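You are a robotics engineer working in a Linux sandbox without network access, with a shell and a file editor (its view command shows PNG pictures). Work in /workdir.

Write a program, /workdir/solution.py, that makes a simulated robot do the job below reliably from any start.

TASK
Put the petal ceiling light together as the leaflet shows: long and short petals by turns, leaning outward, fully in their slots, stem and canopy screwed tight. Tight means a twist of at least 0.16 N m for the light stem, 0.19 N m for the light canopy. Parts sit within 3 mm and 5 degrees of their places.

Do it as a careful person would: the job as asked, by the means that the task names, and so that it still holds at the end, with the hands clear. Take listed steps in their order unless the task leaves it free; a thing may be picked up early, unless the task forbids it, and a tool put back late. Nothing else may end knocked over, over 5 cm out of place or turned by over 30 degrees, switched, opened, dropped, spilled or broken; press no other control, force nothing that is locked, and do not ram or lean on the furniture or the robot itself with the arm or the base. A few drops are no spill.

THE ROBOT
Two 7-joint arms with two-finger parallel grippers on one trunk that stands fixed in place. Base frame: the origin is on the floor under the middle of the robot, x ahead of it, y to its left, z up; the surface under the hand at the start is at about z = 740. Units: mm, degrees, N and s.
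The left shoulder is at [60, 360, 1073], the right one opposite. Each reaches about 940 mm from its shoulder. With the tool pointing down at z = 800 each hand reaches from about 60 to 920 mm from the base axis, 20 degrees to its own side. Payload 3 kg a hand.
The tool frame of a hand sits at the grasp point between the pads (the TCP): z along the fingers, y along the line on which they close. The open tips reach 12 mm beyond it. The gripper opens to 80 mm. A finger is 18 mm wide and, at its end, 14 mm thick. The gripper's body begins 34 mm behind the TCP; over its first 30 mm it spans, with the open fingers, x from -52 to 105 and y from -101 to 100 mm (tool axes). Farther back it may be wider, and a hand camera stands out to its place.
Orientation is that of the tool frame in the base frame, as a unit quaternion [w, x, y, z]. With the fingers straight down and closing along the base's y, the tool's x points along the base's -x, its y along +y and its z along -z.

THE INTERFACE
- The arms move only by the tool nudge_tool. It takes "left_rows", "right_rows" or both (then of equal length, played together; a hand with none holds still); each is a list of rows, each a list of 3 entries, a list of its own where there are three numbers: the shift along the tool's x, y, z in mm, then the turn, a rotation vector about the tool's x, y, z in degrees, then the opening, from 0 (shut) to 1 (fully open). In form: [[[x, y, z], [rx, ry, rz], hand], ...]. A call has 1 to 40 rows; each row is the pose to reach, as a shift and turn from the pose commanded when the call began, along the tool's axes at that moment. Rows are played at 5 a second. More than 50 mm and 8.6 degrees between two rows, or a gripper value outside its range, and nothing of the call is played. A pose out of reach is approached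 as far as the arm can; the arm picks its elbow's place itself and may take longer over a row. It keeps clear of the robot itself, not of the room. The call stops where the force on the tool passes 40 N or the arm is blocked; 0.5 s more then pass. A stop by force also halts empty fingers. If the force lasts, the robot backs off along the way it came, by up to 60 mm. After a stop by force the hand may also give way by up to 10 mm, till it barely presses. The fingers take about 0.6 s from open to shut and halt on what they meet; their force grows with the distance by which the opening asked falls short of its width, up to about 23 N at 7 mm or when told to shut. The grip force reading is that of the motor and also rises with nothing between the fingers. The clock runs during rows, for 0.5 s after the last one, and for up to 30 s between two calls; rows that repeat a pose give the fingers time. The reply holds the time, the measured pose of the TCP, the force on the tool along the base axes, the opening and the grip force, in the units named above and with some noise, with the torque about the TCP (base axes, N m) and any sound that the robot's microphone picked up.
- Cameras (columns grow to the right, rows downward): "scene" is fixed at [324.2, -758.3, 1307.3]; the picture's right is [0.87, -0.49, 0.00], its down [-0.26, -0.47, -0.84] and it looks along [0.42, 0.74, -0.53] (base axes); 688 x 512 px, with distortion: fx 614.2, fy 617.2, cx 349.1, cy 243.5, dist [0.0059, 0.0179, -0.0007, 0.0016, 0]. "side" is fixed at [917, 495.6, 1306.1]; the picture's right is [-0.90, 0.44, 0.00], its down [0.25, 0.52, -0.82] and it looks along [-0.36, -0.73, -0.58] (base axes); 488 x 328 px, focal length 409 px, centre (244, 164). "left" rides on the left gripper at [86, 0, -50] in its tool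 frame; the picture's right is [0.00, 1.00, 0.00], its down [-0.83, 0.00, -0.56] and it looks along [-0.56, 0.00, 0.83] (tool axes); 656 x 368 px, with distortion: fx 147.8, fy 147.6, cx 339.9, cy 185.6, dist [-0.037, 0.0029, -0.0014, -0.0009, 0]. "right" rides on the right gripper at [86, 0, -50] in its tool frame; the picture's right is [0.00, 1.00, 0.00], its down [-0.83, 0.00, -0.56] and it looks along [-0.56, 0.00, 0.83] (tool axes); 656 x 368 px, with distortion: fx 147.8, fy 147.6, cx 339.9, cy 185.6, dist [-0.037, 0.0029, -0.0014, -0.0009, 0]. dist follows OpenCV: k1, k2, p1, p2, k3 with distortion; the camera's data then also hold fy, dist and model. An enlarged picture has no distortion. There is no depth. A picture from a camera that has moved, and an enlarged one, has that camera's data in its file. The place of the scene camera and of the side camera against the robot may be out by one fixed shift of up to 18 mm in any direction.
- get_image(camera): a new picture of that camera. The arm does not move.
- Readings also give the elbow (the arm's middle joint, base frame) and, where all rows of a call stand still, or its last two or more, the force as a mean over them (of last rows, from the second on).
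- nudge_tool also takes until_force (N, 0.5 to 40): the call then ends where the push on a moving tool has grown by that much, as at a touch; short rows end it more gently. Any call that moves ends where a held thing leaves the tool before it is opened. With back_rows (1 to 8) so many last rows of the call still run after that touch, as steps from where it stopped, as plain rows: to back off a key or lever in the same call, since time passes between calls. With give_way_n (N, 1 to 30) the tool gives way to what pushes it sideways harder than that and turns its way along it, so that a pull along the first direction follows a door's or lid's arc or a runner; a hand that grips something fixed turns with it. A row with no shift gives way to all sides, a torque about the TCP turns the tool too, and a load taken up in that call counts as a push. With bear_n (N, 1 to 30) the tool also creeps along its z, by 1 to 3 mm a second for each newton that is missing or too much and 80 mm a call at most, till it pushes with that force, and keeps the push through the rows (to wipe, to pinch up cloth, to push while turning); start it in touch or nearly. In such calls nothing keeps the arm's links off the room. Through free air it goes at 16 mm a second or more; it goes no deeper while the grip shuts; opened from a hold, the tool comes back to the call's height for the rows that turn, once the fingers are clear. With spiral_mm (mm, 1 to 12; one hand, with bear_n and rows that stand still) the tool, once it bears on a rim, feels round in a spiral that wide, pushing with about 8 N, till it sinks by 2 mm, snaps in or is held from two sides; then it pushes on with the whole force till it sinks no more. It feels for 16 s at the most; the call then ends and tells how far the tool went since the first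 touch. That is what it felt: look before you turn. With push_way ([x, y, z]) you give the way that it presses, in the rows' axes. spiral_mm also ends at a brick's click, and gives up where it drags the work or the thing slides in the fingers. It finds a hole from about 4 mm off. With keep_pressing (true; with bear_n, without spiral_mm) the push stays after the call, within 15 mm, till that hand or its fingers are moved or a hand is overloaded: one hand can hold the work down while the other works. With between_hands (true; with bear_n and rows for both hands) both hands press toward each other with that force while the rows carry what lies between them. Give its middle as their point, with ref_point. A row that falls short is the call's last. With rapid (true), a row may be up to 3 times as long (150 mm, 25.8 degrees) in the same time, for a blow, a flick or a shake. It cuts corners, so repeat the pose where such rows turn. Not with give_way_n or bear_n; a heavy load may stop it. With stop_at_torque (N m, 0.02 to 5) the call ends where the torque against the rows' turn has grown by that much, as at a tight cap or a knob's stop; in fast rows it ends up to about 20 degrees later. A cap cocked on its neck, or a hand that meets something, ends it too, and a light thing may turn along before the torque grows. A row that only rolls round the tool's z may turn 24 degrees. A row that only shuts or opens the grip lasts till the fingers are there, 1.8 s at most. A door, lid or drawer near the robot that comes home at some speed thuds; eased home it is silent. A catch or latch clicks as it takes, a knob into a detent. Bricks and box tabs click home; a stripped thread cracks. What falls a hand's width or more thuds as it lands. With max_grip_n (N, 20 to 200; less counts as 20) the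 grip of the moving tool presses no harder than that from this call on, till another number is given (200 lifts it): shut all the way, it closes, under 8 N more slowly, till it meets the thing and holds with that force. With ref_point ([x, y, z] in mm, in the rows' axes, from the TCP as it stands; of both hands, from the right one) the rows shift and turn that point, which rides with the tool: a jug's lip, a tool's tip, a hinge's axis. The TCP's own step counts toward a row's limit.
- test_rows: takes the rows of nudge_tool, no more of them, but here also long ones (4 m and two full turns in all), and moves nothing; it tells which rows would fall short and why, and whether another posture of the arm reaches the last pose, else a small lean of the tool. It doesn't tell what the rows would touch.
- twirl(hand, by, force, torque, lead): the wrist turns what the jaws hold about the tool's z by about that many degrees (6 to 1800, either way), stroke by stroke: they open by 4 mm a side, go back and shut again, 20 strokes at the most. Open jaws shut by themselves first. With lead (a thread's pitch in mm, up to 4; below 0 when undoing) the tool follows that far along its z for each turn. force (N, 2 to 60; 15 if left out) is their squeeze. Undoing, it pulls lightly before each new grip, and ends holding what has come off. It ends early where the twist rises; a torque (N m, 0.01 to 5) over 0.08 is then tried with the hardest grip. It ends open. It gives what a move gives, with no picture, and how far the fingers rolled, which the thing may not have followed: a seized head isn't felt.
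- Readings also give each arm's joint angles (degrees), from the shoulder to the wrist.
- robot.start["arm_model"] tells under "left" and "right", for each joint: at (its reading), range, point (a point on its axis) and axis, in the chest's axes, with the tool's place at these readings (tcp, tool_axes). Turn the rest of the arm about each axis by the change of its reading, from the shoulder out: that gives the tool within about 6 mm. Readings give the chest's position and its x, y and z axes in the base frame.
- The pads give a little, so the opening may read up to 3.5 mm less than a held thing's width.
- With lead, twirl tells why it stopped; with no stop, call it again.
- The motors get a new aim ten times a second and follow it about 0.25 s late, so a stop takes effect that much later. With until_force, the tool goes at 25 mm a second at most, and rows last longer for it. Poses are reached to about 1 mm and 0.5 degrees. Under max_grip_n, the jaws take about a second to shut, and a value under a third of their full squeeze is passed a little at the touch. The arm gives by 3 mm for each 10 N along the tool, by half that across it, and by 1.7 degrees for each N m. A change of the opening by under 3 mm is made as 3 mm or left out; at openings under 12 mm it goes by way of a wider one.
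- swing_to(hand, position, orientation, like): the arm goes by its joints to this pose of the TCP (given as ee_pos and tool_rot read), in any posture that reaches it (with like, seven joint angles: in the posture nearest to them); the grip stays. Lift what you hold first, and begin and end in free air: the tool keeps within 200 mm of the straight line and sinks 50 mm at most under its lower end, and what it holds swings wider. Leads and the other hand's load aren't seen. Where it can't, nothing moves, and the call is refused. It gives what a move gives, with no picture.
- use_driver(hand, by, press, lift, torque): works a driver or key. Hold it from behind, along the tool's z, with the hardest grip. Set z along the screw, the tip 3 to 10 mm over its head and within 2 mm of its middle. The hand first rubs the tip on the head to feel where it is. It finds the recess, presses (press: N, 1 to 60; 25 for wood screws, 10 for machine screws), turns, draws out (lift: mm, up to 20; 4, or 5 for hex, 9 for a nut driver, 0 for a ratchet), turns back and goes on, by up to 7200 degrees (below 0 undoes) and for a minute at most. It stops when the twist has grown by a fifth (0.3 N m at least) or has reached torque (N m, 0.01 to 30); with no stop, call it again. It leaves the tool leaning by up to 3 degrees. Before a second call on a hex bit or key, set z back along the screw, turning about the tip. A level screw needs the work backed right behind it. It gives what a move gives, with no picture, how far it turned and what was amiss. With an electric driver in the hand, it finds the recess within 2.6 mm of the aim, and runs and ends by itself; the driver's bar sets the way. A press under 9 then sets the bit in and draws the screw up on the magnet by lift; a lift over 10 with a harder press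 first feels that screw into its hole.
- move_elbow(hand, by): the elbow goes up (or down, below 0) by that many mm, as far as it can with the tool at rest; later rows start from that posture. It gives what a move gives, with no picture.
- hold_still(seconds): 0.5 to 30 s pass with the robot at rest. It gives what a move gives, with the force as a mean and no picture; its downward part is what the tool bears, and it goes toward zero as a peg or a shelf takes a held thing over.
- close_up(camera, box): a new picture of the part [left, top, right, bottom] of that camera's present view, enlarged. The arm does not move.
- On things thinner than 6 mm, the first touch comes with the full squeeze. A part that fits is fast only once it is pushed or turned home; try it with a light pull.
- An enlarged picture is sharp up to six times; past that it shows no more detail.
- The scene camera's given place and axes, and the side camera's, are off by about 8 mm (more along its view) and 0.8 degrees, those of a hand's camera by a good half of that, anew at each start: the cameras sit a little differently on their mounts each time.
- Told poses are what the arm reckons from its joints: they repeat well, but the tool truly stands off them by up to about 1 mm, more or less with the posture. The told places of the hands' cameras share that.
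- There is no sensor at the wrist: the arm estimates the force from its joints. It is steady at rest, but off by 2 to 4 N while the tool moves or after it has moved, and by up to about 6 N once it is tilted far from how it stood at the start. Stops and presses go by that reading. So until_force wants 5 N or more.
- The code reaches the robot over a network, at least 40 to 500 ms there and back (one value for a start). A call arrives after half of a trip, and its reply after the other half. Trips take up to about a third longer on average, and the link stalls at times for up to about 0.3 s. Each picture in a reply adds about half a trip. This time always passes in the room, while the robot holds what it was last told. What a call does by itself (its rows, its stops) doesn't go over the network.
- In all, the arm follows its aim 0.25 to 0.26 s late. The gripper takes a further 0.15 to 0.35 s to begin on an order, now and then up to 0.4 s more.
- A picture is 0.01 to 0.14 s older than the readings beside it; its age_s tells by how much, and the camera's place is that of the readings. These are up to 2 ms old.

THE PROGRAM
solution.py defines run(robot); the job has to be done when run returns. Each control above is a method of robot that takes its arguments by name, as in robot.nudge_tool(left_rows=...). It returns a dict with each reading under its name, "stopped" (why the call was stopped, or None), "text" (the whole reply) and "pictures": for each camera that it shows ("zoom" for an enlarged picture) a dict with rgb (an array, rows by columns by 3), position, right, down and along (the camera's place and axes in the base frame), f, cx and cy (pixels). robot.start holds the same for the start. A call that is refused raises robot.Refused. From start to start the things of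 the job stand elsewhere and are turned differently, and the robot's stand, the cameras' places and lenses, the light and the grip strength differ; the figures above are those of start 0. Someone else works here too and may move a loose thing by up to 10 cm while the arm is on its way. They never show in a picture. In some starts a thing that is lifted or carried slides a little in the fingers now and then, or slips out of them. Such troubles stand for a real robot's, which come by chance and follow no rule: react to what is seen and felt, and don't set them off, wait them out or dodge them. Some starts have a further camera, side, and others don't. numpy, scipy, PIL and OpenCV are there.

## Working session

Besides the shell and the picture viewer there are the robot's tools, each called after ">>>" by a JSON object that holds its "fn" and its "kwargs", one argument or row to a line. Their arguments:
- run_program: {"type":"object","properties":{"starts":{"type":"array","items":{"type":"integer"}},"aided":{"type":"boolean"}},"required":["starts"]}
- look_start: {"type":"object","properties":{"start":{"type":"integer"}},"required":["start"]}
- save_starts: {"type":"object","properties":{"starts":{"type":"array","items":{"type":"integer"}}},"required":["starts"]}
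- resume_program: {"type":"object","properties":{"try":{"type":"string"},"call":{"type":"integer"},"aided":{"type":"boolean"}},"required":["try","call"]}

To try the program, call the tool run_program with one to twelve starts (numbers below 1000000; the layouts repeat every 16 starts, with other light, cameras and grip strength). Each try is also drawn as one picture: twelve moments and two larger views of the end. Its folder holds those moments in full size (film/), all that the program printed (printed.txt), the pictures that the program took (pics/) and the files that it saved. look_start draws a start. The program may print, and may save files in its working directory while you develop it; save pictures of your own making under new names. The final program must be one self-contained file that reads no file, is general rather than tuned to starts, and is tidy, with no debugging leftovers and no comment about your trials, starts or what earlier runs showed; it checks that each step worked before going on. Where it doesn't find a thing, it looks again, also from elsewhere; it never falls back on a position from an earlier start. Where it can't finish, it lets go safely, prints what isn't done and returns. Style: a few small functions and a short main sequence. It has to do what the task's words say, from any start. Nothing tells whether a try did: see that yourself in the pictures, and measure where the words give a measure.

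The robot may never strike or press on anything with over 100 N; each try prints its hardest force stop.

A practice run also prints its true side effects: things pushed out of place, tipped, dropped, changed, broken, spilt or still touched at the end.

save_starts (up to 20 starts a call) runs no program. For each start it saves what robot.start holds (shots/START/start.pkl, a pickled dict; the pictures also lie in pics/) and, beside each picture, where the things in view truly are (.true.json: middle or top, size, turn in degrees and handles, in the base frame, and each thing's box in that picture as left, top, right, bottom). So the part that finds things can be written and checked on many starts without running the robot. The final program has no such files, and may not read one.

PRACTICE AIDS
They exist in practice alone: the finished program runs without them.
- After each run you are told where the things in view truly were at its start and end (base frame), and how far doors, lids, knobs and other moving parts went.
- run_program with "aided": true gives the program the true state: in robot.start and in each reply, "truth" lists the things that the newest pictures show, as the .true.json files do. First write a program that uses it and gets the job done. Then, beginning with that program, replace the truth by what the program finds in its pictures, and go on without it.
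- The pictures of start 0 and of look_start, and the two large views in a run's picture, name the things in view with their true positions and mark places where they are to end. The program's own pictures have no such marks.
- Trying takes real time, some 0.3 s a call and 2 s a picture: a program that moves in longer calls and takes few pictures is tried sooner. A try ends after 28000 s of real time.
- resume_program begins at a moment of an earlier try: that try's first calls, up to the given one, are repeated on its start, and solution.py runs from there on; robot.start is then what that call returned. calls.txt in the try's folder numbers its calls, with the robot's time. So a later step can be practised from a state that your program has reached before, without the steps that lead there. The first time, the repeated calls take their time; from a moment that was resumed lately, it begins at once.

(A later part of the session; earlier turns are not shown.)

```bash
cd /workdir; cat src/00_head.py src/05_shapes.py src/50_main.py; cat dev/wrap.py; cat ev.sh lg.sh mk.sh
```

```text
"""Put the petal ceiling light together: ring, short petals, long petals, stem, canopy.

The parts are found by fitting their shapes to the outlines in the hand cameras' pictures.
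Poses are 4 x 4 matrices in the base frame; lengths are in mm and angles in degrees.
"""
import collections
import contextlib
import copy
import functools
import itertools

import cv2
import numpy as np
from scipy import ndimage
from scipy.spatial import cKDTree
from scipy.spatial.transform import Rotation

TABLE, TABLE_EDGE = 740.0, 295.0
HANDS = ("right", "left")
ARM_RADIUS = 72.0
APPROACH, HOVER = 60.0, 35.0
PITCH = 1.25
AWKWARD = 8.0
UP = np.array([0.0, 0.0, 1.0])


class Trouble(Exception):
    """A step did not work out."""


class Lost(Trouble):
    """The table is not as it was thought to be."""


# ---------------------------------------------------------------- geometry

def pose(place=(0, 0, 0), axes=None):
    out = np.eye(4)
    out[:3, 3] = place
    if axes is not None:
        out[:3, :3] = axes
    return out


def shift(x=0.0, y=0.0, z=0.0):
    return pose((x, y, z))


def shifts(places):
    out = np.tile(np.eye(4), (len(places), 1, 1))
    out[:, :3, 3] = places
    return out


def turn(x=0.0, y=0.0, z=0.0):
    """The pose that turns by a rotation vector."""
    return pose(axes=cv2.Rodrigues(np.radians([x, y, z], dtype=float))[0])


def twist(of):
    """Shift and rotation vector of a pose."""
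    return np.r_[of[:3, 3], Rotation.from_matrix(of[:3, :3]).as_rotvec(degrees=True)]


def untwist(six):
    return shift(*six[:3]) @ turn(*six[3:6])


def inverse(of):
    return np.linalg.inv(of)


def moved(by, points):
    return np.asarray(points) @ np.swapaxes(by[..., :3, :3], -1, -2) + (
        by[:3, 3] if by.ndim == 2 else by[..., None, :3, 3])


def length(vectors):
    return np.linalg.norm(vectors, axis=-1)


def unit(vectors):
    vectors = np.asarray(vectors, float)
    return vectors / (length(vectors)[..., None] + 1e-12)


def tool_pose(place, along, closing):
    """The tool at a place, fingers along one direction, closing as near as may be along another."""
    z = unit(along)
    x = unit(np.cross(closing, z))
    return pose(place, np.c_[x, np.cross(z, x), z])


def downward(yaw=0.0, pitch=0.0):
    """Fingers down; with yaw 0 the camera looks ahead, and pitch swings the fingers that way."""
    return turn(z=yaw) @ turn(y=180 - pitch)


def spins(step, up_to=360):
    return [turn(z=angle) for angle in range(0, up_to, step)]


def ramp(value, zero, one):
    return np.clip((value - zero) / (one - zero), 0, 1)


# ---------------------------------------------------------------- shapes of the things

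class Shape:
    """A body lofted through cross sections, with points along its edges and on its skin.

    `marks` are closed lines on upward faces (slots, holes, rims) that show in pictures too.
    """

    def __init__(self, name, colour, sections, marks=(), spacing=2.5):
        self.name, self.colour = name, colour
        self.sections = np.array(sections, float)
        rings, corners = self.sections.shape[:2]
        self.vertices = self.sections.reshape(-1, 3)
        self.middle = (self.vertices.min(0) + self.vertices.max(0)) / 2
        self.radius = length(self.vertices - self.middle).max()
        index = np.arange(rings * corners).reshape(rings, corners)
        beside = np.roll(index, -1, 1)
        quads = np.stack([index[:-1], beside[:-1], beside[1:], index[1:]], -1).reshape(-1, 4)
        self.faces = list(quads) + [index[0, ::-1], index[-1]]
        self.normals = np.array([unit(np.cross(corners, np.roll(corners, -1, 0)).sum(0))
                                 for corners in (self.vertices[face] for face in self.faces)])
        self.edges = self._edge_points(spacing)
        self.marks = self._mark_points(marks, spacing)
        skin = np.vstack([polygon_points(self.vertices[face], spacing) for face in self.faces])
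        self.skin = thinned(skin, spacing)
        self.probe = thinned(skin, 7)

    def _edge_points(self, spacing):
        """Rows of: point, direction, and the normals of the two faces that meet there."""
        normals = {}
        for face, normal in zip(self.faces, self.normals):
            for ends in zip(face, np.roll(face, -1)):
                normals.setdefault(tuple(sorted(ends)), []).append(normal)
        return np.array([[point, unit(self.vertices[b] - self.vertices[a]), *pair]
                         for (a, b), pair in normals.items()
                         for point in line_points(self.vertices[a], self.vertices[b], spacing)])

    @staticmethod
    def _mark_points(marks, spacing):
        return np.array([[point, unit(b - a)] for line in marks
                         for a, b in zip(line, np.roll(line, -1, 0))
                         for point in line_points(a, b, spacing)]).reshape(-1, 2, 3)


def line_points(a, b, spacing):
    count = max(1, round(length(b - a) / spacing))
    return a + np.outer((np.arange(count) + 0.5) / count, b - a)


def polygon_points(corners, spacing):
    """Points all over a convex polygon."""
    middle = corners.mean(0)
    steps = int(length(corners - middle).max() / spacing) + 1
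    rings = [middle + (corners - middle) * (k + 1) / steps for k in range(steps)]
    return np.vstack([corners] + [line_points(a, b, spacing) for ring in rings[::-1]
                                  for a, b in zip(ring, np.roll(ring, -1, 0))])


def thinned(points, cell):
    _, first = np.unique(np.floor(points / cell).astype(int), axis=0, return_index=True)
    return points[first]


def circle(radius, height, corners=36):
    angle = np.arange(corners) * 2 * np.pi / corners
    return np.c_[radius * np.cos(angle), radius * np.sin(angle), np.full(corners, height)]


def oblong(thick, wide, height=0.0):
    return np.array([[u * thick / 2, v * wide / 2, height]
                     for u, v in ((1, -1), (1, 1), (-1, 1), (-1, -1))])


def block_shape(name, colour, size, spacing=4.0):
    return Shape(name, colour, [oblong(*size[:2]), oblong(*size)], spacing=spacing)


def round_shape(name, colour, outline, marks=()):
    return Shape(name, colour, [circle(r, z) for r, z in outline], marks)


def creased(thick, wide, height=0.0, crease=0.0):
    """An oblong whose middle stands out along x."""
    return np.array([[u * thick / 2 + crease * (0.5 - abs(v)), v * wide / 2, height]
                     for u in (1, -1) for v in (-u, 0, u)])


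def petal_shape(name, colour, blade):
    """Origin at the root of the tab, z up along the tab, x the way the blade leans.

    `blade` lists x, z and width where its facets meet.
    """
    slope = np.degrees(np.arctan2(*np.diff(np.array(blade)[:, :2], axis=0).T))
    slope = np.r_[slope[0], (slope[:-1] + slope[1:]) / 2, slope[-1]]
    sections = [creased(1.7, 11, -TAB_LENGTH), creased(3.2, TAB_WIDTH, 1.5 - TAB_LENGTH), creased(3.2, TAB_WIDTH)]
    sections += [moved(shift(x, 0, z) @ turn(y=lean), creased(1.3, width, 0, 1.55))
                 for (x, z, width), lean in zip(blade, slope)]
    shape = Shape(name, colour, sections)
    shape.spine = np.array([(0, -TAB_LENGTH, TAB_WIDTH)] + blade)
    return shape


TAB_WIDTH, TAB_LENGTH = 12.9, 20.0
HUB_TOP, POST_TOP, RING_HEIGHT, STEM_HEIGHT, CANOPY_HEIGHT = 26.0, 64.0, 30.0, 138.0, 36.0
SLOTS = [turn(z=36 * k) @ shift(40, 0, HUB_TOP) for k in range(10)]

SHORT = petal_shape("short petal", "copper", [
    (0.6, 0.4, 13.8), (5.66, 4.46, 19.87), (20.1, 15.3, 26.17), (34.41, 30.4, 34.26), (44.46, 49.8, 39.13),
    (48.05, 67.65, 34.24), (48.87, 83.43, 6.4)])
LONG = petal_shape("long petal", "brass", [
    (1.0, 0.8, 13.8), (7.89, 7.9, 19.78), (28.07, 23.06, 31.96), (47.94, 44.01, 41.9), (61.93, 71.09, 47.94),
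    (66.87, 96.03, 41.97), (67.85, 118.04, 7.95)])
PETALS = (SHORT, LONG)
HUB = round_shape("hub", "brass", [(52, 8), (52, HUB_TOP)],
                  [moved(slot, oblong(3.5, 13.6)) for slot in SLOTS] + [circle(52, HUB_TOP)])
POST = round_shape("post", "brass", [(4, HUB_TOP), (4, POST_TOP)])
RING = round_shape("ring", "white", [(24, 0), (24, RING_HEIGHT)],
                   [circle(4.5, RING_HEIGHT, 16), circle(24, RING_HEIGHT)])
STEM = round_shape("stem", "brass", [(11, 0), (11, 18), (9.4, 20), (9.4, 98), (11, 100), (11, 130),
                                     (3.7, 130.1), (3.7, STEM_HEIGHT)])
CANOPY = round_shape("canopy", "canopy", [(16, 0), (16, 13), (21, 13.1), (26.3, 17), (28, 21), (28, CANOPY_HEIGHT)],
                     [circle(26, CANOPY_HEIGHT), circle(4, CANOPY_HEIGHT, 16)])
RACK = block_shape("rack", "wood", (300, 91, 22))
BOARD = block_shape("board", "wood", (240, 64, 8))
LEAFLET = Shape("leaflet", "white", [oblong(4, 410) + (2, 0, 0), oblong(4, 410, 257) + (156.5, 0, 0)], spacing=6)
FOOT = Shape("leaflet's foot", "white", [oblong(160, 410, z) + (82, 0, 0) for z in (0, 4)], spacing=6)

# The parts in the leaflet's order, how far each goes into its seat, and where the round ones sit.
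PARTS = {RING: 1, SHORT: 5, LONG: 5, STEM: 1, CANOPY: 1}
ROUND, SCREWED = (RING, STEM, CANOPY), (STEM, CANOPY)
ENTRY = {RING: POST_TOP - HUB_TOP, SHORT: 16.0, LONG: 16.0, STEM: 9.0, CANOPY: 9.0}
SEAT_HEIGHT = {RING: HUB_TOP, STEM: HUB_TOP + RING_HEIGHT, CANOPY: HUB_TOP + RING_HEIGHT + 130}

# Parts of a hand in its tool frame, as ranges of x, y and z; a finger's y counts from its pad.
FINGER = [((-9, 9), (0, 15), (4, 12)), ((-9.5, 9.5), (0, 18), (-4, 4)), ((-10, 10), (0, 21), (-13, -4)),
          ((-10.5, 10.5), (0, 26), (-34, -13))]
PALM = [((-20, 20), (-102, 102), (-60, -34)), ((-28, 28), (-102, 102), (-160, -60)),
        ((-52, -20), (-16, 16), (-80, -40)), ((20, 106), (-13, 13), (-90, -43)), ((-48, 48), (-48, 48), (-290, -98))]
# Balls inside those parts: x, y, z and radius.
FINGER_BALLS = [(0, 7.5, 4.5, 8.5), (0, 9, -3, 9.5), (0, 11, -13, 10.5), (0, 15, -24, 11.5)]
PALM_BALLS = [(0, 82, -54, 24), (0, 50, -54, 24), (0, 17, -54, 24), (93, 0, -56, 18), (65, 0, -56, 18), (37, 0, -56, 18),
              (-39, 0, -53, 18), (0, 74, -88, 33), (0, 74, -131, 33), (93, 0, -77, 18), (0, 0, -146, 52)]


def box_shape(ranges):
    (left, right), (near, far), heights = ranges
    middle = ((left + right) / 2, (near + far) / 2, 0)
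    return Shape("hand", None, [oblong(right - left, far - near, z) + middle for z in heights], spacing=5)


ARM_BASE = Shape("arm's base", None, [circle(r, z, 16) for r, z in ((112, TABLE), (86, 900), (86, 1000), (102, 1030), (102, 1140))],
                 spacing=14)
PALM_SHAPES = list(map(box_shape, PALM))
FINGER_SHAPE = Shape("finger", None, [oblong(18, far - near, z) + (0, (near + far) / 2, 0) for z, near, far in (
    (-34, 12, 27), (-22.1, 12, 27), (-22, 17, 27), (-5.7, 8.5, 17), (-5.6, 0, 17), (12, 0, 14.5))], spacing=4)


def hand_solids(tool, gap):
    fingers = [(FINGER_SHAPE, tool @ turn(z=side) @ shift(y=gap / 2)) for side in (0, 180)]
    return fingers + [(shape, tool) for shape in PALM_SHAPES]


# ---------------------------------------------------------------- the job

def choose(cell, shape):
    """What to do next for a shape: the step, the arm and the part.

    Parts near the hub go first, as the petals on it will hang over them.
    """
    loose = [thing for thing in cell.of(shape) if thing.seat is None]
    if not loose:
        raise Lost(f"no loose {shape.name} is to be seen")
    for thing in loose:
        if seat_under(cell, thing, 12) is not None:
            above = shift(z=150) @ cell.hub.pose @ downward()
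            return mount, min(cell.arms, key=lambda arm: arm.strain(above)[0][0] + thing.attempts[arm]), thing
    step = mount
    if shape in PETALS and not any(final_grasps(cell, arm, thing) for arm in cell.arms for thing in loose):
        step, loose = move_aside, [thing for thing in cell.things
                                   if thing.shape in PARTS and thing.seat is None and hub_distance(cell, thing) < 190]
        if not loose:
            raise Lost(f"no slot for a {shape.name} can be reached")

    def effort(arm, thing):
        reach = length(thing.pose[:2, 3] - arm.kinematics.points[0, :2])
        return (min(best_grasp(cell, arm, thing)[0], 7 + reach / 100) + min(hub_distance(cell, thing), 200) / 12 +
                thing.attempts[arm] + 200 * (reach > 900))

    return step, *min(itertools.product(cell.arms, loose), key=lambda option: effort(*option))


def hub_distance(cell, thing):
    return length((moved(thing.pose, thing.shape.middle) - cell.hub.pose[:3, 3])[:2])


def seat_under(cell, thing, up_to):
    """The free seat that a part is in, give or take a height; None if there is none."""
    for seat in free_seats(cell, thing.shape):
        error, angle = off_seat(cell, thing, seat)
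        if length(error[:2]) < 2.5 and -3 < error[2] < up_to and angle < 5:
            return seat
    return None


def examine(cell, arm, thing):
    """Look at a part closely, and at the hub too if it is near; gives the views."""
    views = views_of(cell, arm, thing)
    locate(cell, thing, views)
    if length(thing.pose[:2, 3] - cell.hub.pose[:2, 3]) < 60:
        locate_hub(cell, arm, views)
    for view in views:
        cell.clutter = carved(cell.clutter, view, cell.solids())
    return views


def bring(cell, arm, thing, views):
    """Take a part and bring it to its seat, passing it on where needed; gives the arm that holds it there."""
    grasp = pick(cell, arm, thing, views)
    if grasp is None:
        return None
    for _ in range(4):
        if grasp.final and np.isfinite(seat_costs(cell, arm, thing, [inverse(arm.grip)]).min()):
            insert(cell, arm)
            return arm
        if thing.shape not in PETALS and inverse(arm.grip)[2, 2] < -0.4:
            break
        arm, grasp = hand_over(cell, arm)
    set_down(cell, arm)
    return None


def mount(cell, arm, thing):
    """Get a part into its seat, or at least a step nearer to that."""
    screwed, views = thing.shape in SCREWED, examine(cell, arm, thing)
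    if seat_under(cell, thing, 12 if screwed else 1.5) is None:
        arm = bring(cell, arm, thing, views)
        if arm is None:
            return
        if screwed:
            run_down(cell, arm)
        let_go(arm)
        examine(cell, arm, thing)
    elif screwed:
        grip_on_axis(cell, arm, thing)
        run_down(cell, arm)
        let_go(arm)
        examine(cell, arm, thing)
    seat = seat_under(cell, thing, 1.5)
    if seat is not None and (not screwed or tighten(cell, arm, thing)):
        thing.seat = seat


def move_aside(cell, arm, thing):
    if pick(cell, arm, thing, examine(cell, arm, thing)):
        set_down(cell, arm)
        examine(cell, arm, thing)


def install(cell, shape):
    step, arm, thing = choose(cell, shape)
    thing.attempts[arm] += 5
    arm.other.park()
    step(cell, arm, thing)
    thing.attempts[arm] -= 4


def empty_hands(cell):
    """Put down what the hands still hold."""
    for arm in sorted(cell.arms, key=lambda arm: arm.held is not None):
        if arm.held and arm.gap > 0.5:
            arm.other.park()
            set_down(cell, arm)
        elif arm.opening == 0:
            let_go(arm, 30)


def missing(cell):
    return [shape for shape, count in PARTS.items() if len(cell.mounted(shape)) < count]


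def run(robot):
    cell, troubles, look_again = Cell(robot), [], True
    for _ in range(60):
        try:
            empty_hands(cell)
            if look_again:
                take_stock(cell)
                look_again = False
            if not missing(cell) or len(troubles) > 12:
                break
            install(cell, missing(cell)[0])
        except Trouble as trouble:
            troubles.append(str(trouble))
            look_again = look_again or isinstance(trouble, Lost)
    for arm in cell.arms:
        with contextlib.suppress(Trouble):
            arm.park()
    if missing(cell):
        print("Not done:", ", ".join(shape.name for shape in missing(cell)), "-", *troubles[-1:])


# ======== DEV WRAPPER
import time as _t, pickle as _p, traceback as _tb, os as _os
np.set_printoptions(precision=1,suppress=True,linewidth=200)
_log=open('log.txt','w',buffering=1); _S={'n':0,'cell':None,'pic':0,'truth':{}, 'tr':[]}
_os.makedirs('o',exist_ok=True); _os.makedirs('st',exist_ok=True)
def L(*a): print(f'[{_S["n"]} {_S["cell"].readings["time"]:.0f}s]',*a,file=_log)
def _wrap(owner,name,after=None,before=None):
    f=getattr(owner,name) if owner else globals()[name]
    def g(*a,**k):
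        st=before(*a,**k) if before else None
        r=f(*a,**k)
        if after: after(r,st,*a,**k)
        return r
    if owner: setattr(owner,name,g)
    else: globals()[name]=g
def _nm(t): return f'{t.shape.name}{moved(t.pose,t.shape.middle).round().astype(int)}'
def _terr(t):
    T=_S['cell'].readings.get('truth')
    if not T: return ''
    c=moved(t.pose,t.shape.middle); w=t.shape.name.split()[0]; T=[np.array(x['centre'])-c for x in T if w in x['name']]
    return f' truth{min(T,key=length)}' if T else ' truth?'
def _call(r,st,cell,control,**k):
    _S['n']+=1
    if r.get('stopped') and control!='close_up' and 'as much as was asked' not in r['stopped']: L('  stop',control,[x for x in k if x.endswith('rows')],r['stopped'][:110])
    ex=[l for l in r['text'].split('\n') if l.startswith(('sound','fingers rolled','strokes')) or 'heard' in l or 'microphone' in l]
    if ex: L('  note',control,*ex)
_wrap(Cell,'call',_call)
def _pre(cell,robot):
    _S['cell']=cell; _S['res']=None
    if robot.start.get('time',1)>0:
        f=open('/workdir/dev/resume.txt').read().strip(); _S['res']=_p.load(open(f,'rb')); robot.start=_p.load(open(_os.path.dirname(f)+'/start.pkl','rb'))
    _p.dump(dict(robot.start),open('st/start.pkl','wb'))
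def _ci(r,st,cell,robot):
    d=_S['res']
    if d:
        N={s.name:s for s,*_ in SOUGHT}; _S['n']=d['n']; _S['skip']=1; cell.call('hold_still',seconds=.5)
        for n,P,seat in d['things']: t=Thing(N[n],P); t.seat=seat; cell.things.append(t)
        cell.clutter=d['clutter']; cell.surveys=1
        for a,(o,c) in zip(cell.arms,d['cams']): a.camera.offset,a.camera.table_colour,a.camera.learnt=o,c,True; a.opening=min(80,a.gap)
_wrap(Cell,'__init__',_ci,_pre)
def _dump(cell,*a):
    _p.dump(dict(n=_S['n'],things=[(t.shape.name,t.pose,t.seat) for t in cell.things],clutter=cell.clutter.astype(np.float32),cams=[(a.camera.offset,a.camera.table_colour) for a in cell.arms]),open(f'st/{_S["n"]}.pkl','wb'))
_ts=take_stock
def take_stock(cell):
    if _S.pop('skip',0): return
    t=_t.process_time(); _ts(cell); L('stock',f'cpu{_t.process_time()-t:.0f}',*[f'{s.name}:{len(cell.of(s))}' for s,*_ in SOUGHT],'clutter',len(cell.clutter)); L('   ',*[_nm(t) for t in cell.things if t.shape in PARTS and t.seat is None])
def _tinit(self,*a):
    Exception.__init__(self,*a); L('TROUBLE',type(self).__name__,*a,'@',' '.join(f.name for f in _tb.extract_stack()[-9:-1] if f.name not in('g','run','_run','<module>'))); _S['tr'].append(f'{_S["n"]}:{a[0][:60]}')
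    if 'falls short' in a[0]:
        m=next(x for x in _S['cell'].arms if x.name in a[0]); g=m.shunned[-1]; L('   short',g[:3,3],g[:3,2],twist(inverse(m.tool)@g),m.joints,m.kinematics.solve(g)[0][0],[l for l in _S['cell'].readings['text'].split('\n') if not l.startswith(('left_','right_','time','chest'))])
    c=_S['cell']; _p.dump(dict(things=[(t.shape.name,t.pose,t.seat) for t in c.things],clutter=c.clutter.astype(np.float32),readings={k:v for k,v in c.readings.items() if k not in('pictures',)},arms=[(c.things.index(a.held) if a.held in c.things else None,a.grip,a.opening,a.shunned,a.camera.offset,a.camera.table_colour) for a in c.arms],goal=_S.get('goal')),open(f'st/T{_S["n"]}.pkl','wb'))
    if len(_S['tr'])>11: raise KeyError('too many')
Trouble.__init__=_tinit
_wrap(Arm,'travel',None,lambda a,g:_S.update(goal=g))
def _overlay(r,st,cell,thing,views,*a,**k):
    where,sup=r; _S['sup']=sup
    if len(views)>3 or not views: return
    if sup<.62: _p.dump(dict(shape=thing.shape.name,guess=thing.pose,where=where,sup=sup,solids=[(s.name,P) for s,P in cell.solids(but=thing)],views=[(v.rgb,v.told,v.focal,v.centre,v.nearness.astype(np.float16),v.camera.offset,v.camera.table_colour) for v in views]),open(f'st/F{_S["n"]}.pkl','wb'))
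    ims=[]
    for v in views:
        im=v.rgb[...,::-1].copy(); v=v.among(cell.solids(but=thing))
        for u in v.project(outline(v,thing.shape,where)[0]): cv2.circle(im,tuple((u*16).astype(int)),10,(255,255,0),-1,cv2.LINE_AA,4)
        ims.append(cv2.resize(im,(int(im.shape[1]*400/im.shape[0]),400)))
    im=np.hstack(ims); cv2.putText(im,f'{_S["n"]} {sup:.2f}',(4,18),0,.6,(0,255,255),2); cv2.imwrite(f'o/{_S["n"]:04d}_{thing.shape.name[:2]}.jpg',im)
_wrap(Cell,'refit',_overlay)
def _d(t,P): return twist(inverse(P@shift(*t.shape.middle))@t.pose@shift(*t.shape.middle))
_wrap(None,'locate',lambda r,P,c,t,v:L('  locate',_nm(t),_d(t,P),f's{_S["sup"]:.2f}'+_terr(t)),lambda c,t,v:t.pose)
_wrap(None,'look_at_held',lambda r,P,c,a,v=None:L('  held',a.name,len(v or []),r,_d(a.held,P),f's{_S["sup"]:.2f} gap{a.gap}'+_terr(a.held)),lambda c,a,v=None:a.held.pose)
_wrap(None,'learn_camera',lambda r,s,c,a,v:L('camera',a.name,twist(a.camera.offset).round(2).tolist(),twist(c.hub.pose),_terr(c.hub)))
_wrap(None,'install',lambda r,s,c,sh:L('done',[(s.name[:2],len(c.mounted(s))) for s in PARTS],f'cpu{_t.process_time():.0f}'),lambda c,sh:(_dump(c),L('INSTALL',sh.name),_S.update(k=_S.get('k',0)+1),1/(_S['k']<32)))
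_wrap(None,'choose',lambda r,s,c,sh:L(' chose',r[0].__name__,_nm(r[2]),r[1].name))
def _g(g,P): T=P@g.tool; return f"{'F' if g.final else ''}w{g.width:.0f}/{g.opening:.0f}@{g.tool[2,3]:.0f} tilt{np.degrees(np.arccos(-T[2,2])):.0f} c{g.cost:.1f}"
_wrap(None,'best_grasp',lambda r,s,c,a,t:r[1] and _tb.extract_stack()[-3].name=='pick' and L(' grasp',_g(r[1],t.pose),f'{r[0]:.1f}'))
_wrap(None,'plan_hand_over',lambda r,s,c,a:L(' meet',_g(r[0],r[1]),r[1][:3,3],'giver',(r[1]@inverse(a.grip))[:3,2],'taker',(r[1]@r[0].tool)[:3,2]))
_wrap(Arm,'take',lambda r,s,a,t:L('  closed',a.name,a.gap,a.cell.readings[a.name+'_contact_force']))
_wrap(Arm,'touch',lambda r,s,a,goal,**k:L('  touch left',twist(inverse(goal)@a.tool)[:3],a.cell.readings[a.name+'_contact_force']))
_wrap(None,'line_up',lambda r,s,c,a,seat:(_S.update(seat=seat),L('  lined',*off_seat(c,a.held,seat))))
_wrap(None,'insert',lambda r,s,c,a:L(' inserted',*off_seat(c,a.held,_S['seat']),twist(_S['seat'])[5].round()))
_wrap(None,'set_down',None,lambda c,a:L(' set_down',_nm(a.held)))
def _yaws(c):
    T=c.readings.get('truth') or []
    return ' '.join(f"{x['name'].split()[-1][:3]}{x.get('yaw',0):.0f}" for x in T if any(k in x['name'] for k in('hub','stem','canopy')))
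_wrap(None,'locate_hub',lambda r,P,c,a,v=():L('  locate hub',twist(inverse(P)@c.hub.pose)[[0,1,5]],f'yaw{twist(c.hub.pose)[5]:.1f} s{_S["sup"]:.2f}',(_yaws(c),a.cell.readings[a.name+'_torque'][2],a.cell.readings[a.name+'_contact_force']) if len(c.mounted())>10 else ''),lambda c,a,v=():c.hub.pose)
_wrap(None,'hub_follows',lambda r,s,c,a,*k:L('  hub_follows',r,twist(inverse(s)@c.hub.pose),a.tool[:3,3],a.cell.readings[a.name+'_torque']),lambda c,a,*k:c.hub.pose)
_wrap(None,'seat_under',lambda r,s,c,t,u:r is not None and L('  seat',u,*off_seat(c,t,r)))
_wrap(None,'plan_drag',lambda r,s,c,a,t,lim:L(' plan_drag',a.name,_nm(t),f'{lim:.1f}',t.pose[2,:3].round(2).tolist(),*([r.way[:2],'open',r.opening,'at',r.spot,r.tool[:3,2],'swing',twist(r.poses[0]@inverse(t.pose))[5].round()] if r else [None])))
_wrap(Arm,'unwind',lambda r,j,a:L(' UNWIND',a.name,j,a.joints),lambda a:a.joints)
_wrap(None,'drag',lambda r,P,c,a,t,*k:L('  dragged',moved(t.pose,t.shape.middle)-moved(P,t.shape.middle),twist(t.pose@inverse(P))[3:].round(),f's{_S["sup"]:.2f}'+_terr(t)),lambda c,a,t,*k:t.pose)
if _os.path.exists('/workdir/dev/extra.py'): exec(open('/workdir/dev/extra.py').read())
_run=run
def run(robot):
    try: _run(robot)
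    except Exception: L(_tb.format_exc()); print(_tb.format_exc()[-(300 if len(_S['tr'])<12 else 12):])
    c=_S['cell']; print(f'calls {_S["n"]} t{c.readings["time"]:.0f} cpu{_t.process_time():.0f} mem{__import__("resource").getrusage(0).ru_maxrss//1000}',[len(c.mounted(s)) for s in PARTS],[x.replace('the ','')[:44] for x in _S['tr'][:12]])
#!/bin/sh
# ev.sh run from to pattern [width]
awk -F'[][ ]' -v a=$2 -v b=$3 '{n=$2+0; if(n>=a && n<=b) print}' runs/$1*/log.txt | grep -E "${4:-TROUBLE|plan_drag|dragged|set_down|UNWIND| grasp|stop }" | sed -E 's/ [0-9]+s\]/]/; s/ petal//g; s/([0-9]\.[0-9])[0-9]{3,}/\1/g; s/  +/ /g; s/\[ /[/g; s/truth/T/; s/ @ .*//; s/stopped in row/row/' | cut -c1-${5:-175}
#!/bin/sh
# lg.sh run from to [pattern to drop]
awk -F'[][ ]' -v a=$2 -v b=$3 '{n=$2+0; if(n>=a && n<=b) print}' runs/$1*/log.txt | grep -v "${4:-locate hub}" | sed -E 's/ [0-9]+s\]/]/; s/ petal//g; s/([0-9]\.[0-9])[0-9]{3,}/\1/g; s/  +/ /g; s/\[ /[/g; s/truth/T/' | cut -c1-${5:-135}
#!/bin/sh
cd /workdir; cat src/*.py > solution.py; [ "$1" = final ] || cat dev/wrap.py >> solution.py; python3 -m py_compile solution.py && wc -l solution.py
```

```bash
cd /workdir; cat src/20_kinematics.py src/25_room.py src/30_arm.py
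```

```text
# ---------------------------------------------------------------- what the arms can reach

class Kinematics:
    """Forward and inverse kinematics of one arm, for many poses at once."""

    REST = np.array([10.0, 15.0, 5.0, 110.0, 0.0, 55.0])
    MARGIN = np.array([[10, 10, 10, 45, 10, 8, 6], [10, 10, 10, 8, 10, 8, 6]])

    def __init__(self, model, chest):
        self.at = np.array(model["at"])
        self.points = moved(chest, model["point"])
        self.axes = unit(model["axis"]) @ chest[:3, :3].T
        self.lines = np.dstack([np.c_[self.points, np.ones(7)], np.c_[self.axes, np.zeros(7)]])
        self.screws = np.array([[np.r_[np.c_[np.cross(np.eye(3), axis), np.cross(point, axis)], np.zeros((1, 4))]]
                                for point, axis in zip(self.points, self.axes)])
        self.tool = chest @ pose(model["tcp"], Rotation.from_matrix(np.transpose(model["tool_axes"])).as_matrix())
        self.low, self.high = np.transpose(model["range"]) + self.MARGIN * [[1], [-1]]

    def forward(self, joints):
        """The tool's poses, and the points and axes of the joints."""
        angles = np.radians(joints - self.at).T[..., None, None]
        steps = np.eye(4) + np.sin(angles) * self.screws + (1 - np.cos(angles)) * (self.screws @ self.screws)
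        totals = np.stack(list(itertools.accumulate(steps, np.matmul)), 1)
        lines = totals[..., :3, :] @ self.lines
        return totals[:, -1] @ self.tool, lines[..., 0], lines[..., 1]

    def solve(self, goals):
        """Joint angles near the rest posture for tool poses, and which poses are within reach."""
        goals = np.reshape(goals, (-1, 4, 4))
        joints = np.tile(np.r_[self.REST, 0], (len(goals), 1))
        for pull in np.r_[np.full(14, 0.3), np.zeros(5)]:
            tools, points, axes = self.forward(joints)
            error = np.c_[goals[:, :3, 3] - tools[:, :3, 3], 200 * (goals[:, :3, 2] - tools[:, :3, 2])]
            rates = np.radians(np.dstack([np.cross(axes, tools[:, None, :3, 3] - points),
                                          200 * np.cross(axes, tools[:, None, :3, 2])]))[:, :6]
            gram = rates @ np.swapaxes(rates, 1, 2) + 0.03 * np.eye(6)
            wanted = rates @ error[..., None] + 0.03 * pull * (self.REST - joints[:, :6])[..., None]
            step = np.linalg.solve(gram, wanted)[..., 0]
            step *= 25 / np.maximum(25, abs(step).max(1, keepdims=True))
            joints[:, :6] = np.clip(joints[:, :6] + step, self.low[:6], self.high[:6])
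        across = np.einsum("nij,ni->nj", tools[:, :3, :2], goals[:, :3, 0])
        roll = np.degrees(np.arctan2(across[:, 1], across[:, 0])) * np.sign(self.axes[6] @ self.tool[:3, 2])
        joints[:, 6] = (roll - self.low[6]) % 360 + self.low[6]
        return joints, (length(error) < 2) & (joints[:, 6] < self.high[6])


# ---------------------------------------------------------------- room for the hands

@functools.lru_cache(50)
def hand_boxes(gap):
    """Low and high corners of the hand's parts; the wider ones get a margin."""
    boxes = np.array(FINGER + PALM, float) + np.outer([0, 0, 0, 0, 3, 4, 4, 4, 4], (-1, 1))[:, None]
    boxes[:len(FINGER), 1] += gap / 2
    return boxes[..., 0], boxes[..., 1]


def hand_room(tool, gap, points, most=25):
    """How far a hand is from the nearest of the points, up to a limit."""
    low, high = hand_boxes(gap)
    x, y, z = tool[:3, :3].T @ points.T - (tool[:3, 3] @ tool[:3, :3])[:, None]
    y = abs(y)
    near = (z < 12 + most) & (y < 106 + most) & (abs(x - 27) < 83 + most)
    near &= (z < most - 31) | ((abs(x) < 11 + most) & (y < gap / 2 + 26 + most))
    local = np.array([x[near], y[near], z[near]])
    return np.maximum(low[..., None] - local, local - high[..., None]).max(1).min(initial=most)


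def hand_height(tools, gap):
    """How far the lowest point of a hand is above the table, for one pose or many."""
    up = tools[..., 2, :3].copy()
    up[..., 1] = -abs(up[..., 1])
    lowest = np.minimum(*(corners * up[..., None, :] for corners in hand_boxes(0))).sum(-1)
    lowest[..., :len(FINGER)] += (up[..., 1] * gap / 2)[..., None]
    return tools[..., 2, 3] + lowest.min(-1) - TABLE


def arm_balls(kinematics, joints):
    """Middles of balls that fill the wrist and the forearm, for many postures."""
    tools, points, _ = kinematics.forward(joints)
    elbow, wrist, last = points[:, 3:4], points[:, 4:5], moved(tools, [(0, 0, -207)])
    return np.concatenate([last, wrist + np.linspace(0, 1, 6)[:, None] * (elbow - wrist)], 1)


def arm_skin(kinematics, joints, tool, gap):
    """Points on a hand and its forearm."""
    ball = ARM_RADIUS * Rotation.random(60, random_state=0).as_matrix()[:, 0]
    links = arm_balls(kinematics, joints[None])[0][:, None] + ball
    return np.vstack([skin_of(hand_solids(tool, gap)), links.reshape(-1, 3)])


def skin_of(solids):
    return np.vstack([np.zeros((0, 3))] + [moved(where, shape.skin) for shape, where in solids])


class Obstacles:
    """The table and points above it that an arm has to keep clear of."""

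    def __init__(self, points):
        self.points, self.tree = points, cKDTree(points, balanced_tree=False)

    def near(self, place, radius):
        return self.points[length(self.points - place) < radius]

    def room_at(self, points, most=25):
        """How far the points are from the nearest obstacle."""
        distances = self.tree.query(points, distance_upper_bound=most)[0]
        return np.minimum(distances, points[..., 2] - TABLE).min(-1, initial=most)

    def depths_about(self, place, top):
        """A function that tells how deep points near a place lie, seen from above, in what is below a height."""
        def cells(points):
            return tuple(np.moveaxis((points - place + 280)[..., :2].astype(int), -1, 0))

        low, free = self.near(place, 275), np.ones((560, 560), bool)
        free[cells(low[low[:, 2] < top])] = False
        depth = ndimage.distance_transform_edt(ndimage.distance_transform_edt(free) < 6) - 5
        return lambda points: np.maximum(depth[cells(points)], 0)

    def roughly_free(self, tools, gaps):
        """Which of many poses leave the inside of the hand empty: a quick first check."""
        left = (hand_height(tools, gaps) > 0.8).nonzero()[0]
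        for (x, y, z, radius), side in itertools.product(FINGER_BALLS + PALM_BALLS, (1, -1)):
            across = side * (y + (z > -34) * gaps[left] / 2)
            middles = (tools[left] @ (x, 0, z, 1) + tools[left, :, 1] * across[:, None])[:, :3]
            left = left[np.isinf(self.tree.query(middles, distance_upper_bound=radius)[0])]
        return left

    def room_for(self, kinematics, joints, tools, gap):
        """How far a hand and its arm are from the nearest obstacle, for many poses."""
        places = tools[:, :3, 3]
        points = self.near(places[0], 320 + length(places - places[0]).max()) if len(tools) else None
        hand = np.minimum([hand_room(tool, gap, points) for tool in tools], hand_height(tools, gap))
        return np.minimum(hand, self.room_at(arm_balls(kinematics, joints), ARM_RADIUS + 25) - ARM_RADIUS)


# ---------------------------------------------------------------- the arms

class Arm:
    """One arm with its camera. `grip` is the pose of the held thing in the tool frame."""

    def __init__(self, cell, name):
        start = cell.readings
        self.cell, self.name, self.side = cell, name, 1 if name == "left" else -1
        chest = pose(start["chest position"], np.transpose(start["chest axes"]))
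        self.kinematics = Kinematics(start["arm_model"][name], chest)
        self.camera, self.lens = Camera(name), start["pictures"][name]
        self.mount = inverse(self.tool) @ told_pose(self.lens)
        self.opening, self.held, self.grip, self.shunned = 80.0, None, None, []

    @property
    def tool(self):
        w, x, y, z = self.cell.readings[self.name + "_tool_rot"]
        return pose(self.cell.readings[self.name + "_ee_pos"], Rotation.from_quat([x, y, z, w]).as_matrix())

    @property
    def joints(self):
        return np.array(self.cell.readings[self.name + "_joint angles"])

    @property
    def gap(self):
        return self.cell.readings[self.name + "_finger_gap"]

    @property
    def other(self):
        return next(arm for arm in self.cell.arms if arm is not self)

    def hold(self, where):
        """Note that the held thing is at this pose now."""
        self.held.pose, self.grip = where, inverse(self.tool) @ where

    def take(self, thing):
        self.held = thing
        self.hold(thing.pose)

    def play(self, steps, **options):
        """Play rows of shifts and turns; gives why they were stopped, if they were."""
        rows = [[list(map(float, step[:3])), list(map(float, step[3:])), self.opening / 80] for step in steps]
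        stopped = self.cell.call("nudge_tool", **{self.name + "_rows": rows}, **options)["stopped"]
        if stopped and self.held and "left the tool" in stopped:
            self.lose()
        return stopped

    def lose(self):
        thing, self.held = self.held, None
        raise Lost(f"the {thing.shape.name} is not in the {self.name} hand")

    def set_opening(self, opening):
        self.opening = min(float(opening), 80.0)
        self.play(np.zeros((2, 6)))

    def follow(self, tools):
        """Go through poses that are a row apart; tells whether the arm could."""
        for part in (tools[first:first + 20] for first in range(0, len(tools), 20)):
            stopped = self.play([twist(inverse(self.tool) @ tool) for tool in part])
            if stopped:
                raise Lost(f"the {self.name} arm was stopped: {stopped}")
            if self.off(part[-1]) > 10:
                return False
        return True

    def off(self, goal):
        """How far the tool is from a pose; a degree counts as three millimetres."""
        way = twist(inverse(self.tool) @ goal)
        return max(length(way[:3]), 3 * length(way[3:]))

    def fall_short(self, goal):
        self.shunned.append(goal)
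        raise Trouble(f"the {self.name} arm falls short")

    def move(self, goal, step=15.0, within=1.5):
        """Go straight to a pose."""
        for _ in range(3):
            way = twist(inverse(self.tool) @ goal)
            if max(length(way[:3]), length(way[3:])) < within:
                return
            self.follow([self.tool @ untwist(part) for part in parts_of(way, step)])
        if self.off(goal) > 5:
            self.fall_short(goal)

    def touch(self, goal, force=6.0, step=1.5):
        """Go slowly towards a pose till something is met twice in one place; gives the way that is left."""
        for _ in range(4):
            before = self.tool
            stopped = self.play(parts_of(twist(inverse(before) @ goal), step), until_force=force)
            if not stopped or length(self.tool[:3, 3] - before[:3, 3]) < 1:
                break
        return length(self.tool[:3, 3] - goal[:3, 3])

    def back_off(self, distance):
        self.move(self.tool @ shift(z=-distance))

    def raised(self, tool, height):
        """A pose brought up to a height, and a little nearer to the shoulder."""
        rise = height - tool[2, 3]
        inwards = unit((self.kinematics.points[0] - tool[:3, 3]) * (1, 1, 0))
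        return shift(*rise * (UP + 0.3 * inwards * (length(tool[:2, 3]) > 550))) @ tool

    def way_through(self, stops):
        """Postures and poses, a row apart, that lead through the stops by even joint motion."""
        corners, reached = self.kinematics.solve([self.tool] + stops)
        if not reached[1:].all():
            return [], []
        corners[0, 6] -= 360 * round((corners[0, 6] - self.joints[6]) / 360)
        joints = np.vstack([np.linspace(a, b, 400) for a, b in zip(corners, corners[1:])])
        tools = self.kinematics.forward(joints)[0]
        off = twist(inverse(tools[0]) @ self.tool)
        tools[:400] = tools[:400] @ [untwist(off * part) for part in np.linspace(1, 0, 400)]
        changes = np.diff(tools, axis=0)
        turns = np.degrees(np.linalg.norm(changes[:, :3, :3], axis=(1, 2)) / 2 ** 0.5)
        rows = np.cumsum(np.maximum(length(changes[:, :3, 3]) / 22, turns / 5.5))
        chosen = np.searchsorted(rows, np.linspace(0, rows[-1], int(rows[-1]) + 2))
        return joints[chosen], np.concatenate([tools[chosen[:-1]], [stops[-1]]])

    def room(self, obstacles, tools, joints=None, gap=None):
        """How far the arm and what it holds are from the nearest obstacle, for many poses."""
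        joints, reached = self.kinematics.solve(tools) if joints is None else (joints, True)
        room = obstacles.room_for(self.kinematics, joints, tools, self.gap if gap is None else gap)
        if self.held:
            room = np.minimum(room, obstacles.room_at(moved(tools @ self.grip, self.held.shape.probe)))
        return np.where(reached, room, -np.inf)

    def way_out(self, obstacles, tool):
        """The pose with the most room that can be reached from a tight spot by a straight shift."""
        ways = np.array([UP] + [moved(spin @ turn(y=lean), UP) for lean in (30, 60, 85) for spin in spins(30)])
        spans = np.array([0, 8, 16, 28, 42, 60, 80, 105, 130])
        tools = np.array([[shift(*span * way) @ tool for span in spans] for way in ways])
        rooms = np.array([self.room(obstacles, line) for line in tools]).clip(-20)
        worst = np.minimum(np.minimum.accumulate(rooms, axis=1), min(rooms[0, 0], 8))
        worth = rooms + 20 * worst + np.outer(0.04 * ways[:, 2] - 0.02, spans)
        return tools.reshape(-1, 4, 4)[worth.argmax()]

    def route(self, goal):
        """A clear way to a pose: over the things, and first out of tight spots, if need be."""
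        obstacles, first, last = self.cell.obstacles(self, but=self.held), [self.tool], [goal]
        for widening, wanted in ((0.15, 16), (0.1, 16), (0.03, 10), (0, 4)):
            for height in (0, 860, 930, 1000, 1070, 1140):
                over = [self.raised(end, height) for end in (first[-1], last[0]) if end[2, 3] < height]
                joints, tools = self.way_through(first[1:] + over + last)
                if len(tools):
                    room = self.room(obstacles, tools, joints)
                    near = np.min([room[k] + widening * length(tools[:, :3, 3] - tools[k, :3, 3]) for k in (0, -1)], 0)
                    if (room >= np.minimum(near, wanted) - 1.5).all() and room[-1] > 2:
                        return tools[1:]
            first, last = first + [self.way_out(obstacles, first[-1])], [self.way_out(obstacles, last[0])] + last
        self.shunned.append(goal)
        self.move(first[1], step=8)
        raise Lost(f"the {self.name} arm has no clear way")

    def unwind(self):
        """Go up into free air and take the usual posture there."""
        self.follow(self.route(shift(520, 400 * self.side, 1170) @ downward()))
        if self.tool[2, 3] > 1080:
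            readings, like = self.cell.readings, self.kinematics.solve(self.tool)[0][0].tolist()
            with contextlib.suppress(Trouble):
                self.cell.call("swing_to", hand=self.name, position=readings[self.name + "_ee_pos"],
                               orientation=readings[self.name + "_tool_rot"], like=like)

    def travel(self, goal):
        """Go to a pose by a clear way. A shoulder that has turned over would soon be at a joint's end."""
        if abs(self.joints[[0, 2]]).max() > 110 or not self.follow(self.route(goal)):
            self.unwind()
            if not self.follow(self.route(goal)):
                self.fall_short(goal)
        self.move(goal, within=3)

    def park(self):
        rest = shift(310, 570 * self.side, 1090) @ downward()
        if length(self.tool[:3, 3] - rest[:3, 3]) > 10:
            self.travel(rest)

    def picture(self, box):
        reply = self.cell.call("close_up", camera=self.name, box=[int(edge) for edge in box])
        own = hand_solids(self.tool, self.gap)[:3]
        return View(self.camera, reply["pictures"]["zoom"]).among(own + hand_solids(self.other.tool, self.other.gap))

    def picture_of(self, thing, margin=12.0):
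        """An enlarged picture of a thing with a margin of so many mm."""
        points = moved(thing.pose, thing.shape.probe)[:, None] + margin * np.r_[np.eye(3), -np.eye(3)]
        seen = moved(inverse(self.tool @ self.mount @ self.camera.offset), points.reshape(-1, 3))
        slopes = np.clip(seen[:, :2] / np.maximum(seen[:, 2:], 10), -1.3, 1.3)
        pixels = slopes * (1 + self.lens["dist"][0] * (slopes ** 2).sum(1, keepdims=True)) * self.lens["f"]
        pixels += (self.lens["cx"], self.lens["cy"])
        size = np.array(self.lens["rgb"].shape[1::-1])
        middle, half = (pixels.min(0) + pixels.max(0)) / 2, np.maximum(np.ptp(pixels, axis=0) / 2, 35)
        return self.picture([*np.clip(middle - half, 0, size - 40), *np.clip(middle + half, 40, size)])

    def strain(self, tools):
        """How awkward poses are for this arm, endless where out of reach, and the postures for them.

        Poses like those that have given trouble count as awkward too.
        """
        joints, reached = self.kinematics.solve(tools)
        spare = np.minimum(joints - self.kinematics.low, self.kinematics.high - joints)
        strain = ramp(spare, 25, 0).sum(1) + (length(joints[:, :6] - Kinematics.REST) / 130) ** 2
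        for tool in self.shunned:
            alike = (tools[..., :3, :3] * tool[:3, :3]).sum((-1, -2))
            strain += 5 * ramp(length(tools[..., :3, 3] - tool[:3, 3]), 110, 40) * ramp(alike, 2.2, 2.8)
        return np.where(reached, strain, np.inf), joints


def parts_of(way, step):
    """A shift and turn in growing parts, no more than a step apart."""
    count = int(max(length(way[:3]) / step, length(way[3:]) / 5)) + 1
    return np.outer(np.linspace(0, 1, min(count, 40) + 1)[1:], way)


# ---------------------------------------------------------------- what is on the table

class Thing:
    """A thing with its pose; `seat` is its place on the hub once it has been seen to sit there."""

    def __init__(self, shape, where):
        self.shape, self.pose, self.seat = shape, where, None
        self.tried, self.attempts = [], collections.Counter()

    def misgivings(self, places):
        """The cost of touching it again at places where that has been tried before."""
        return 3.0 * (length(places[:, None] - np.reshape(self.tried, (-1, 3))) < 15).sum(1)

    def solids(self):
        return [(shape, self.pose) for shape in [self.shape] + {HUB: [POST], LEAFLET: [FOOT]}.get(self.shape, [])]


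class Cell:
    """The robot, its latest readings and what is known of the table."""

    def __init__(self, robot):
        self.robot, self.readings = robot, dict(robot.start)
        self.things, self.clutter, self.surveys = [], np.zeros((0, 3)), 0
        self.arms = [Arm(self, name) for name in HANDS]

    def call(self, control, **arguments):
        try:
            reply = getattr(self.robot, control)(**arguments)
        except self.robot.Refused as refusal:
            raise Trouble(f"{control} was refused: {refusal}") from refusal
        self.readings.update(reply)
        for arm in self.arms:
            if arm.held:
                arm.held.pose = arm.tool @ arm.grip
        return reply

    def of(self, shape):
        return [thing for thing in self.things if thing.shape is shape]

    def mounted(self, shape=None):
        return [thing for thing in self.things if thing.seat is not None and shape in (None, thing.shape)]

    @property
    def hub(self):
        if not self.of(HUB):
            raise Trouble("the hub is not to be seen")
        return self.of(HUB)[0]

    def put(self, thing, where):
        """Note a thing's new pose; what sits on the hub goes along with it."""
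        change = where @ inverse(thing.pose)
        for each in [thing] + (self.mounted() if thing.shape is HUB else []):
            each.pose = change @ each.pose

    def solids(self, but=None):
        return [solid for thing in self.things for solid in thing.solids() if thing is not but or solid[0] is POST]

    def obstacles(self, arm=None, but=None):
        """The arms' bases, all that is on the table, and the other arm if an arm is named."""
        bases = [(ARM_BASE, shift(*each.kinematics.points[0, :2])) for each in self.arms]
        points = [skin_of(self.solids(but) + bases), self.clutter]
        if arm:
            points.append(arm_skin(arm.other.kinematics, arm.other.joints, arm.other.tool, arm.other.gap))
        return Obstacles(np.vstack(points))

    def refit(self, thing, views, changes=(np.eye(4),), leeway=FREE, enough=SURE):
        """A thing's pose and its support in views, starting from changes of its known pose."""
        views = [view.among(self.solids(but=thing)) for view in views]
        return best_fit(thing.shape, [thing.pose @ change for change in changes], views, leeway, enough)
```

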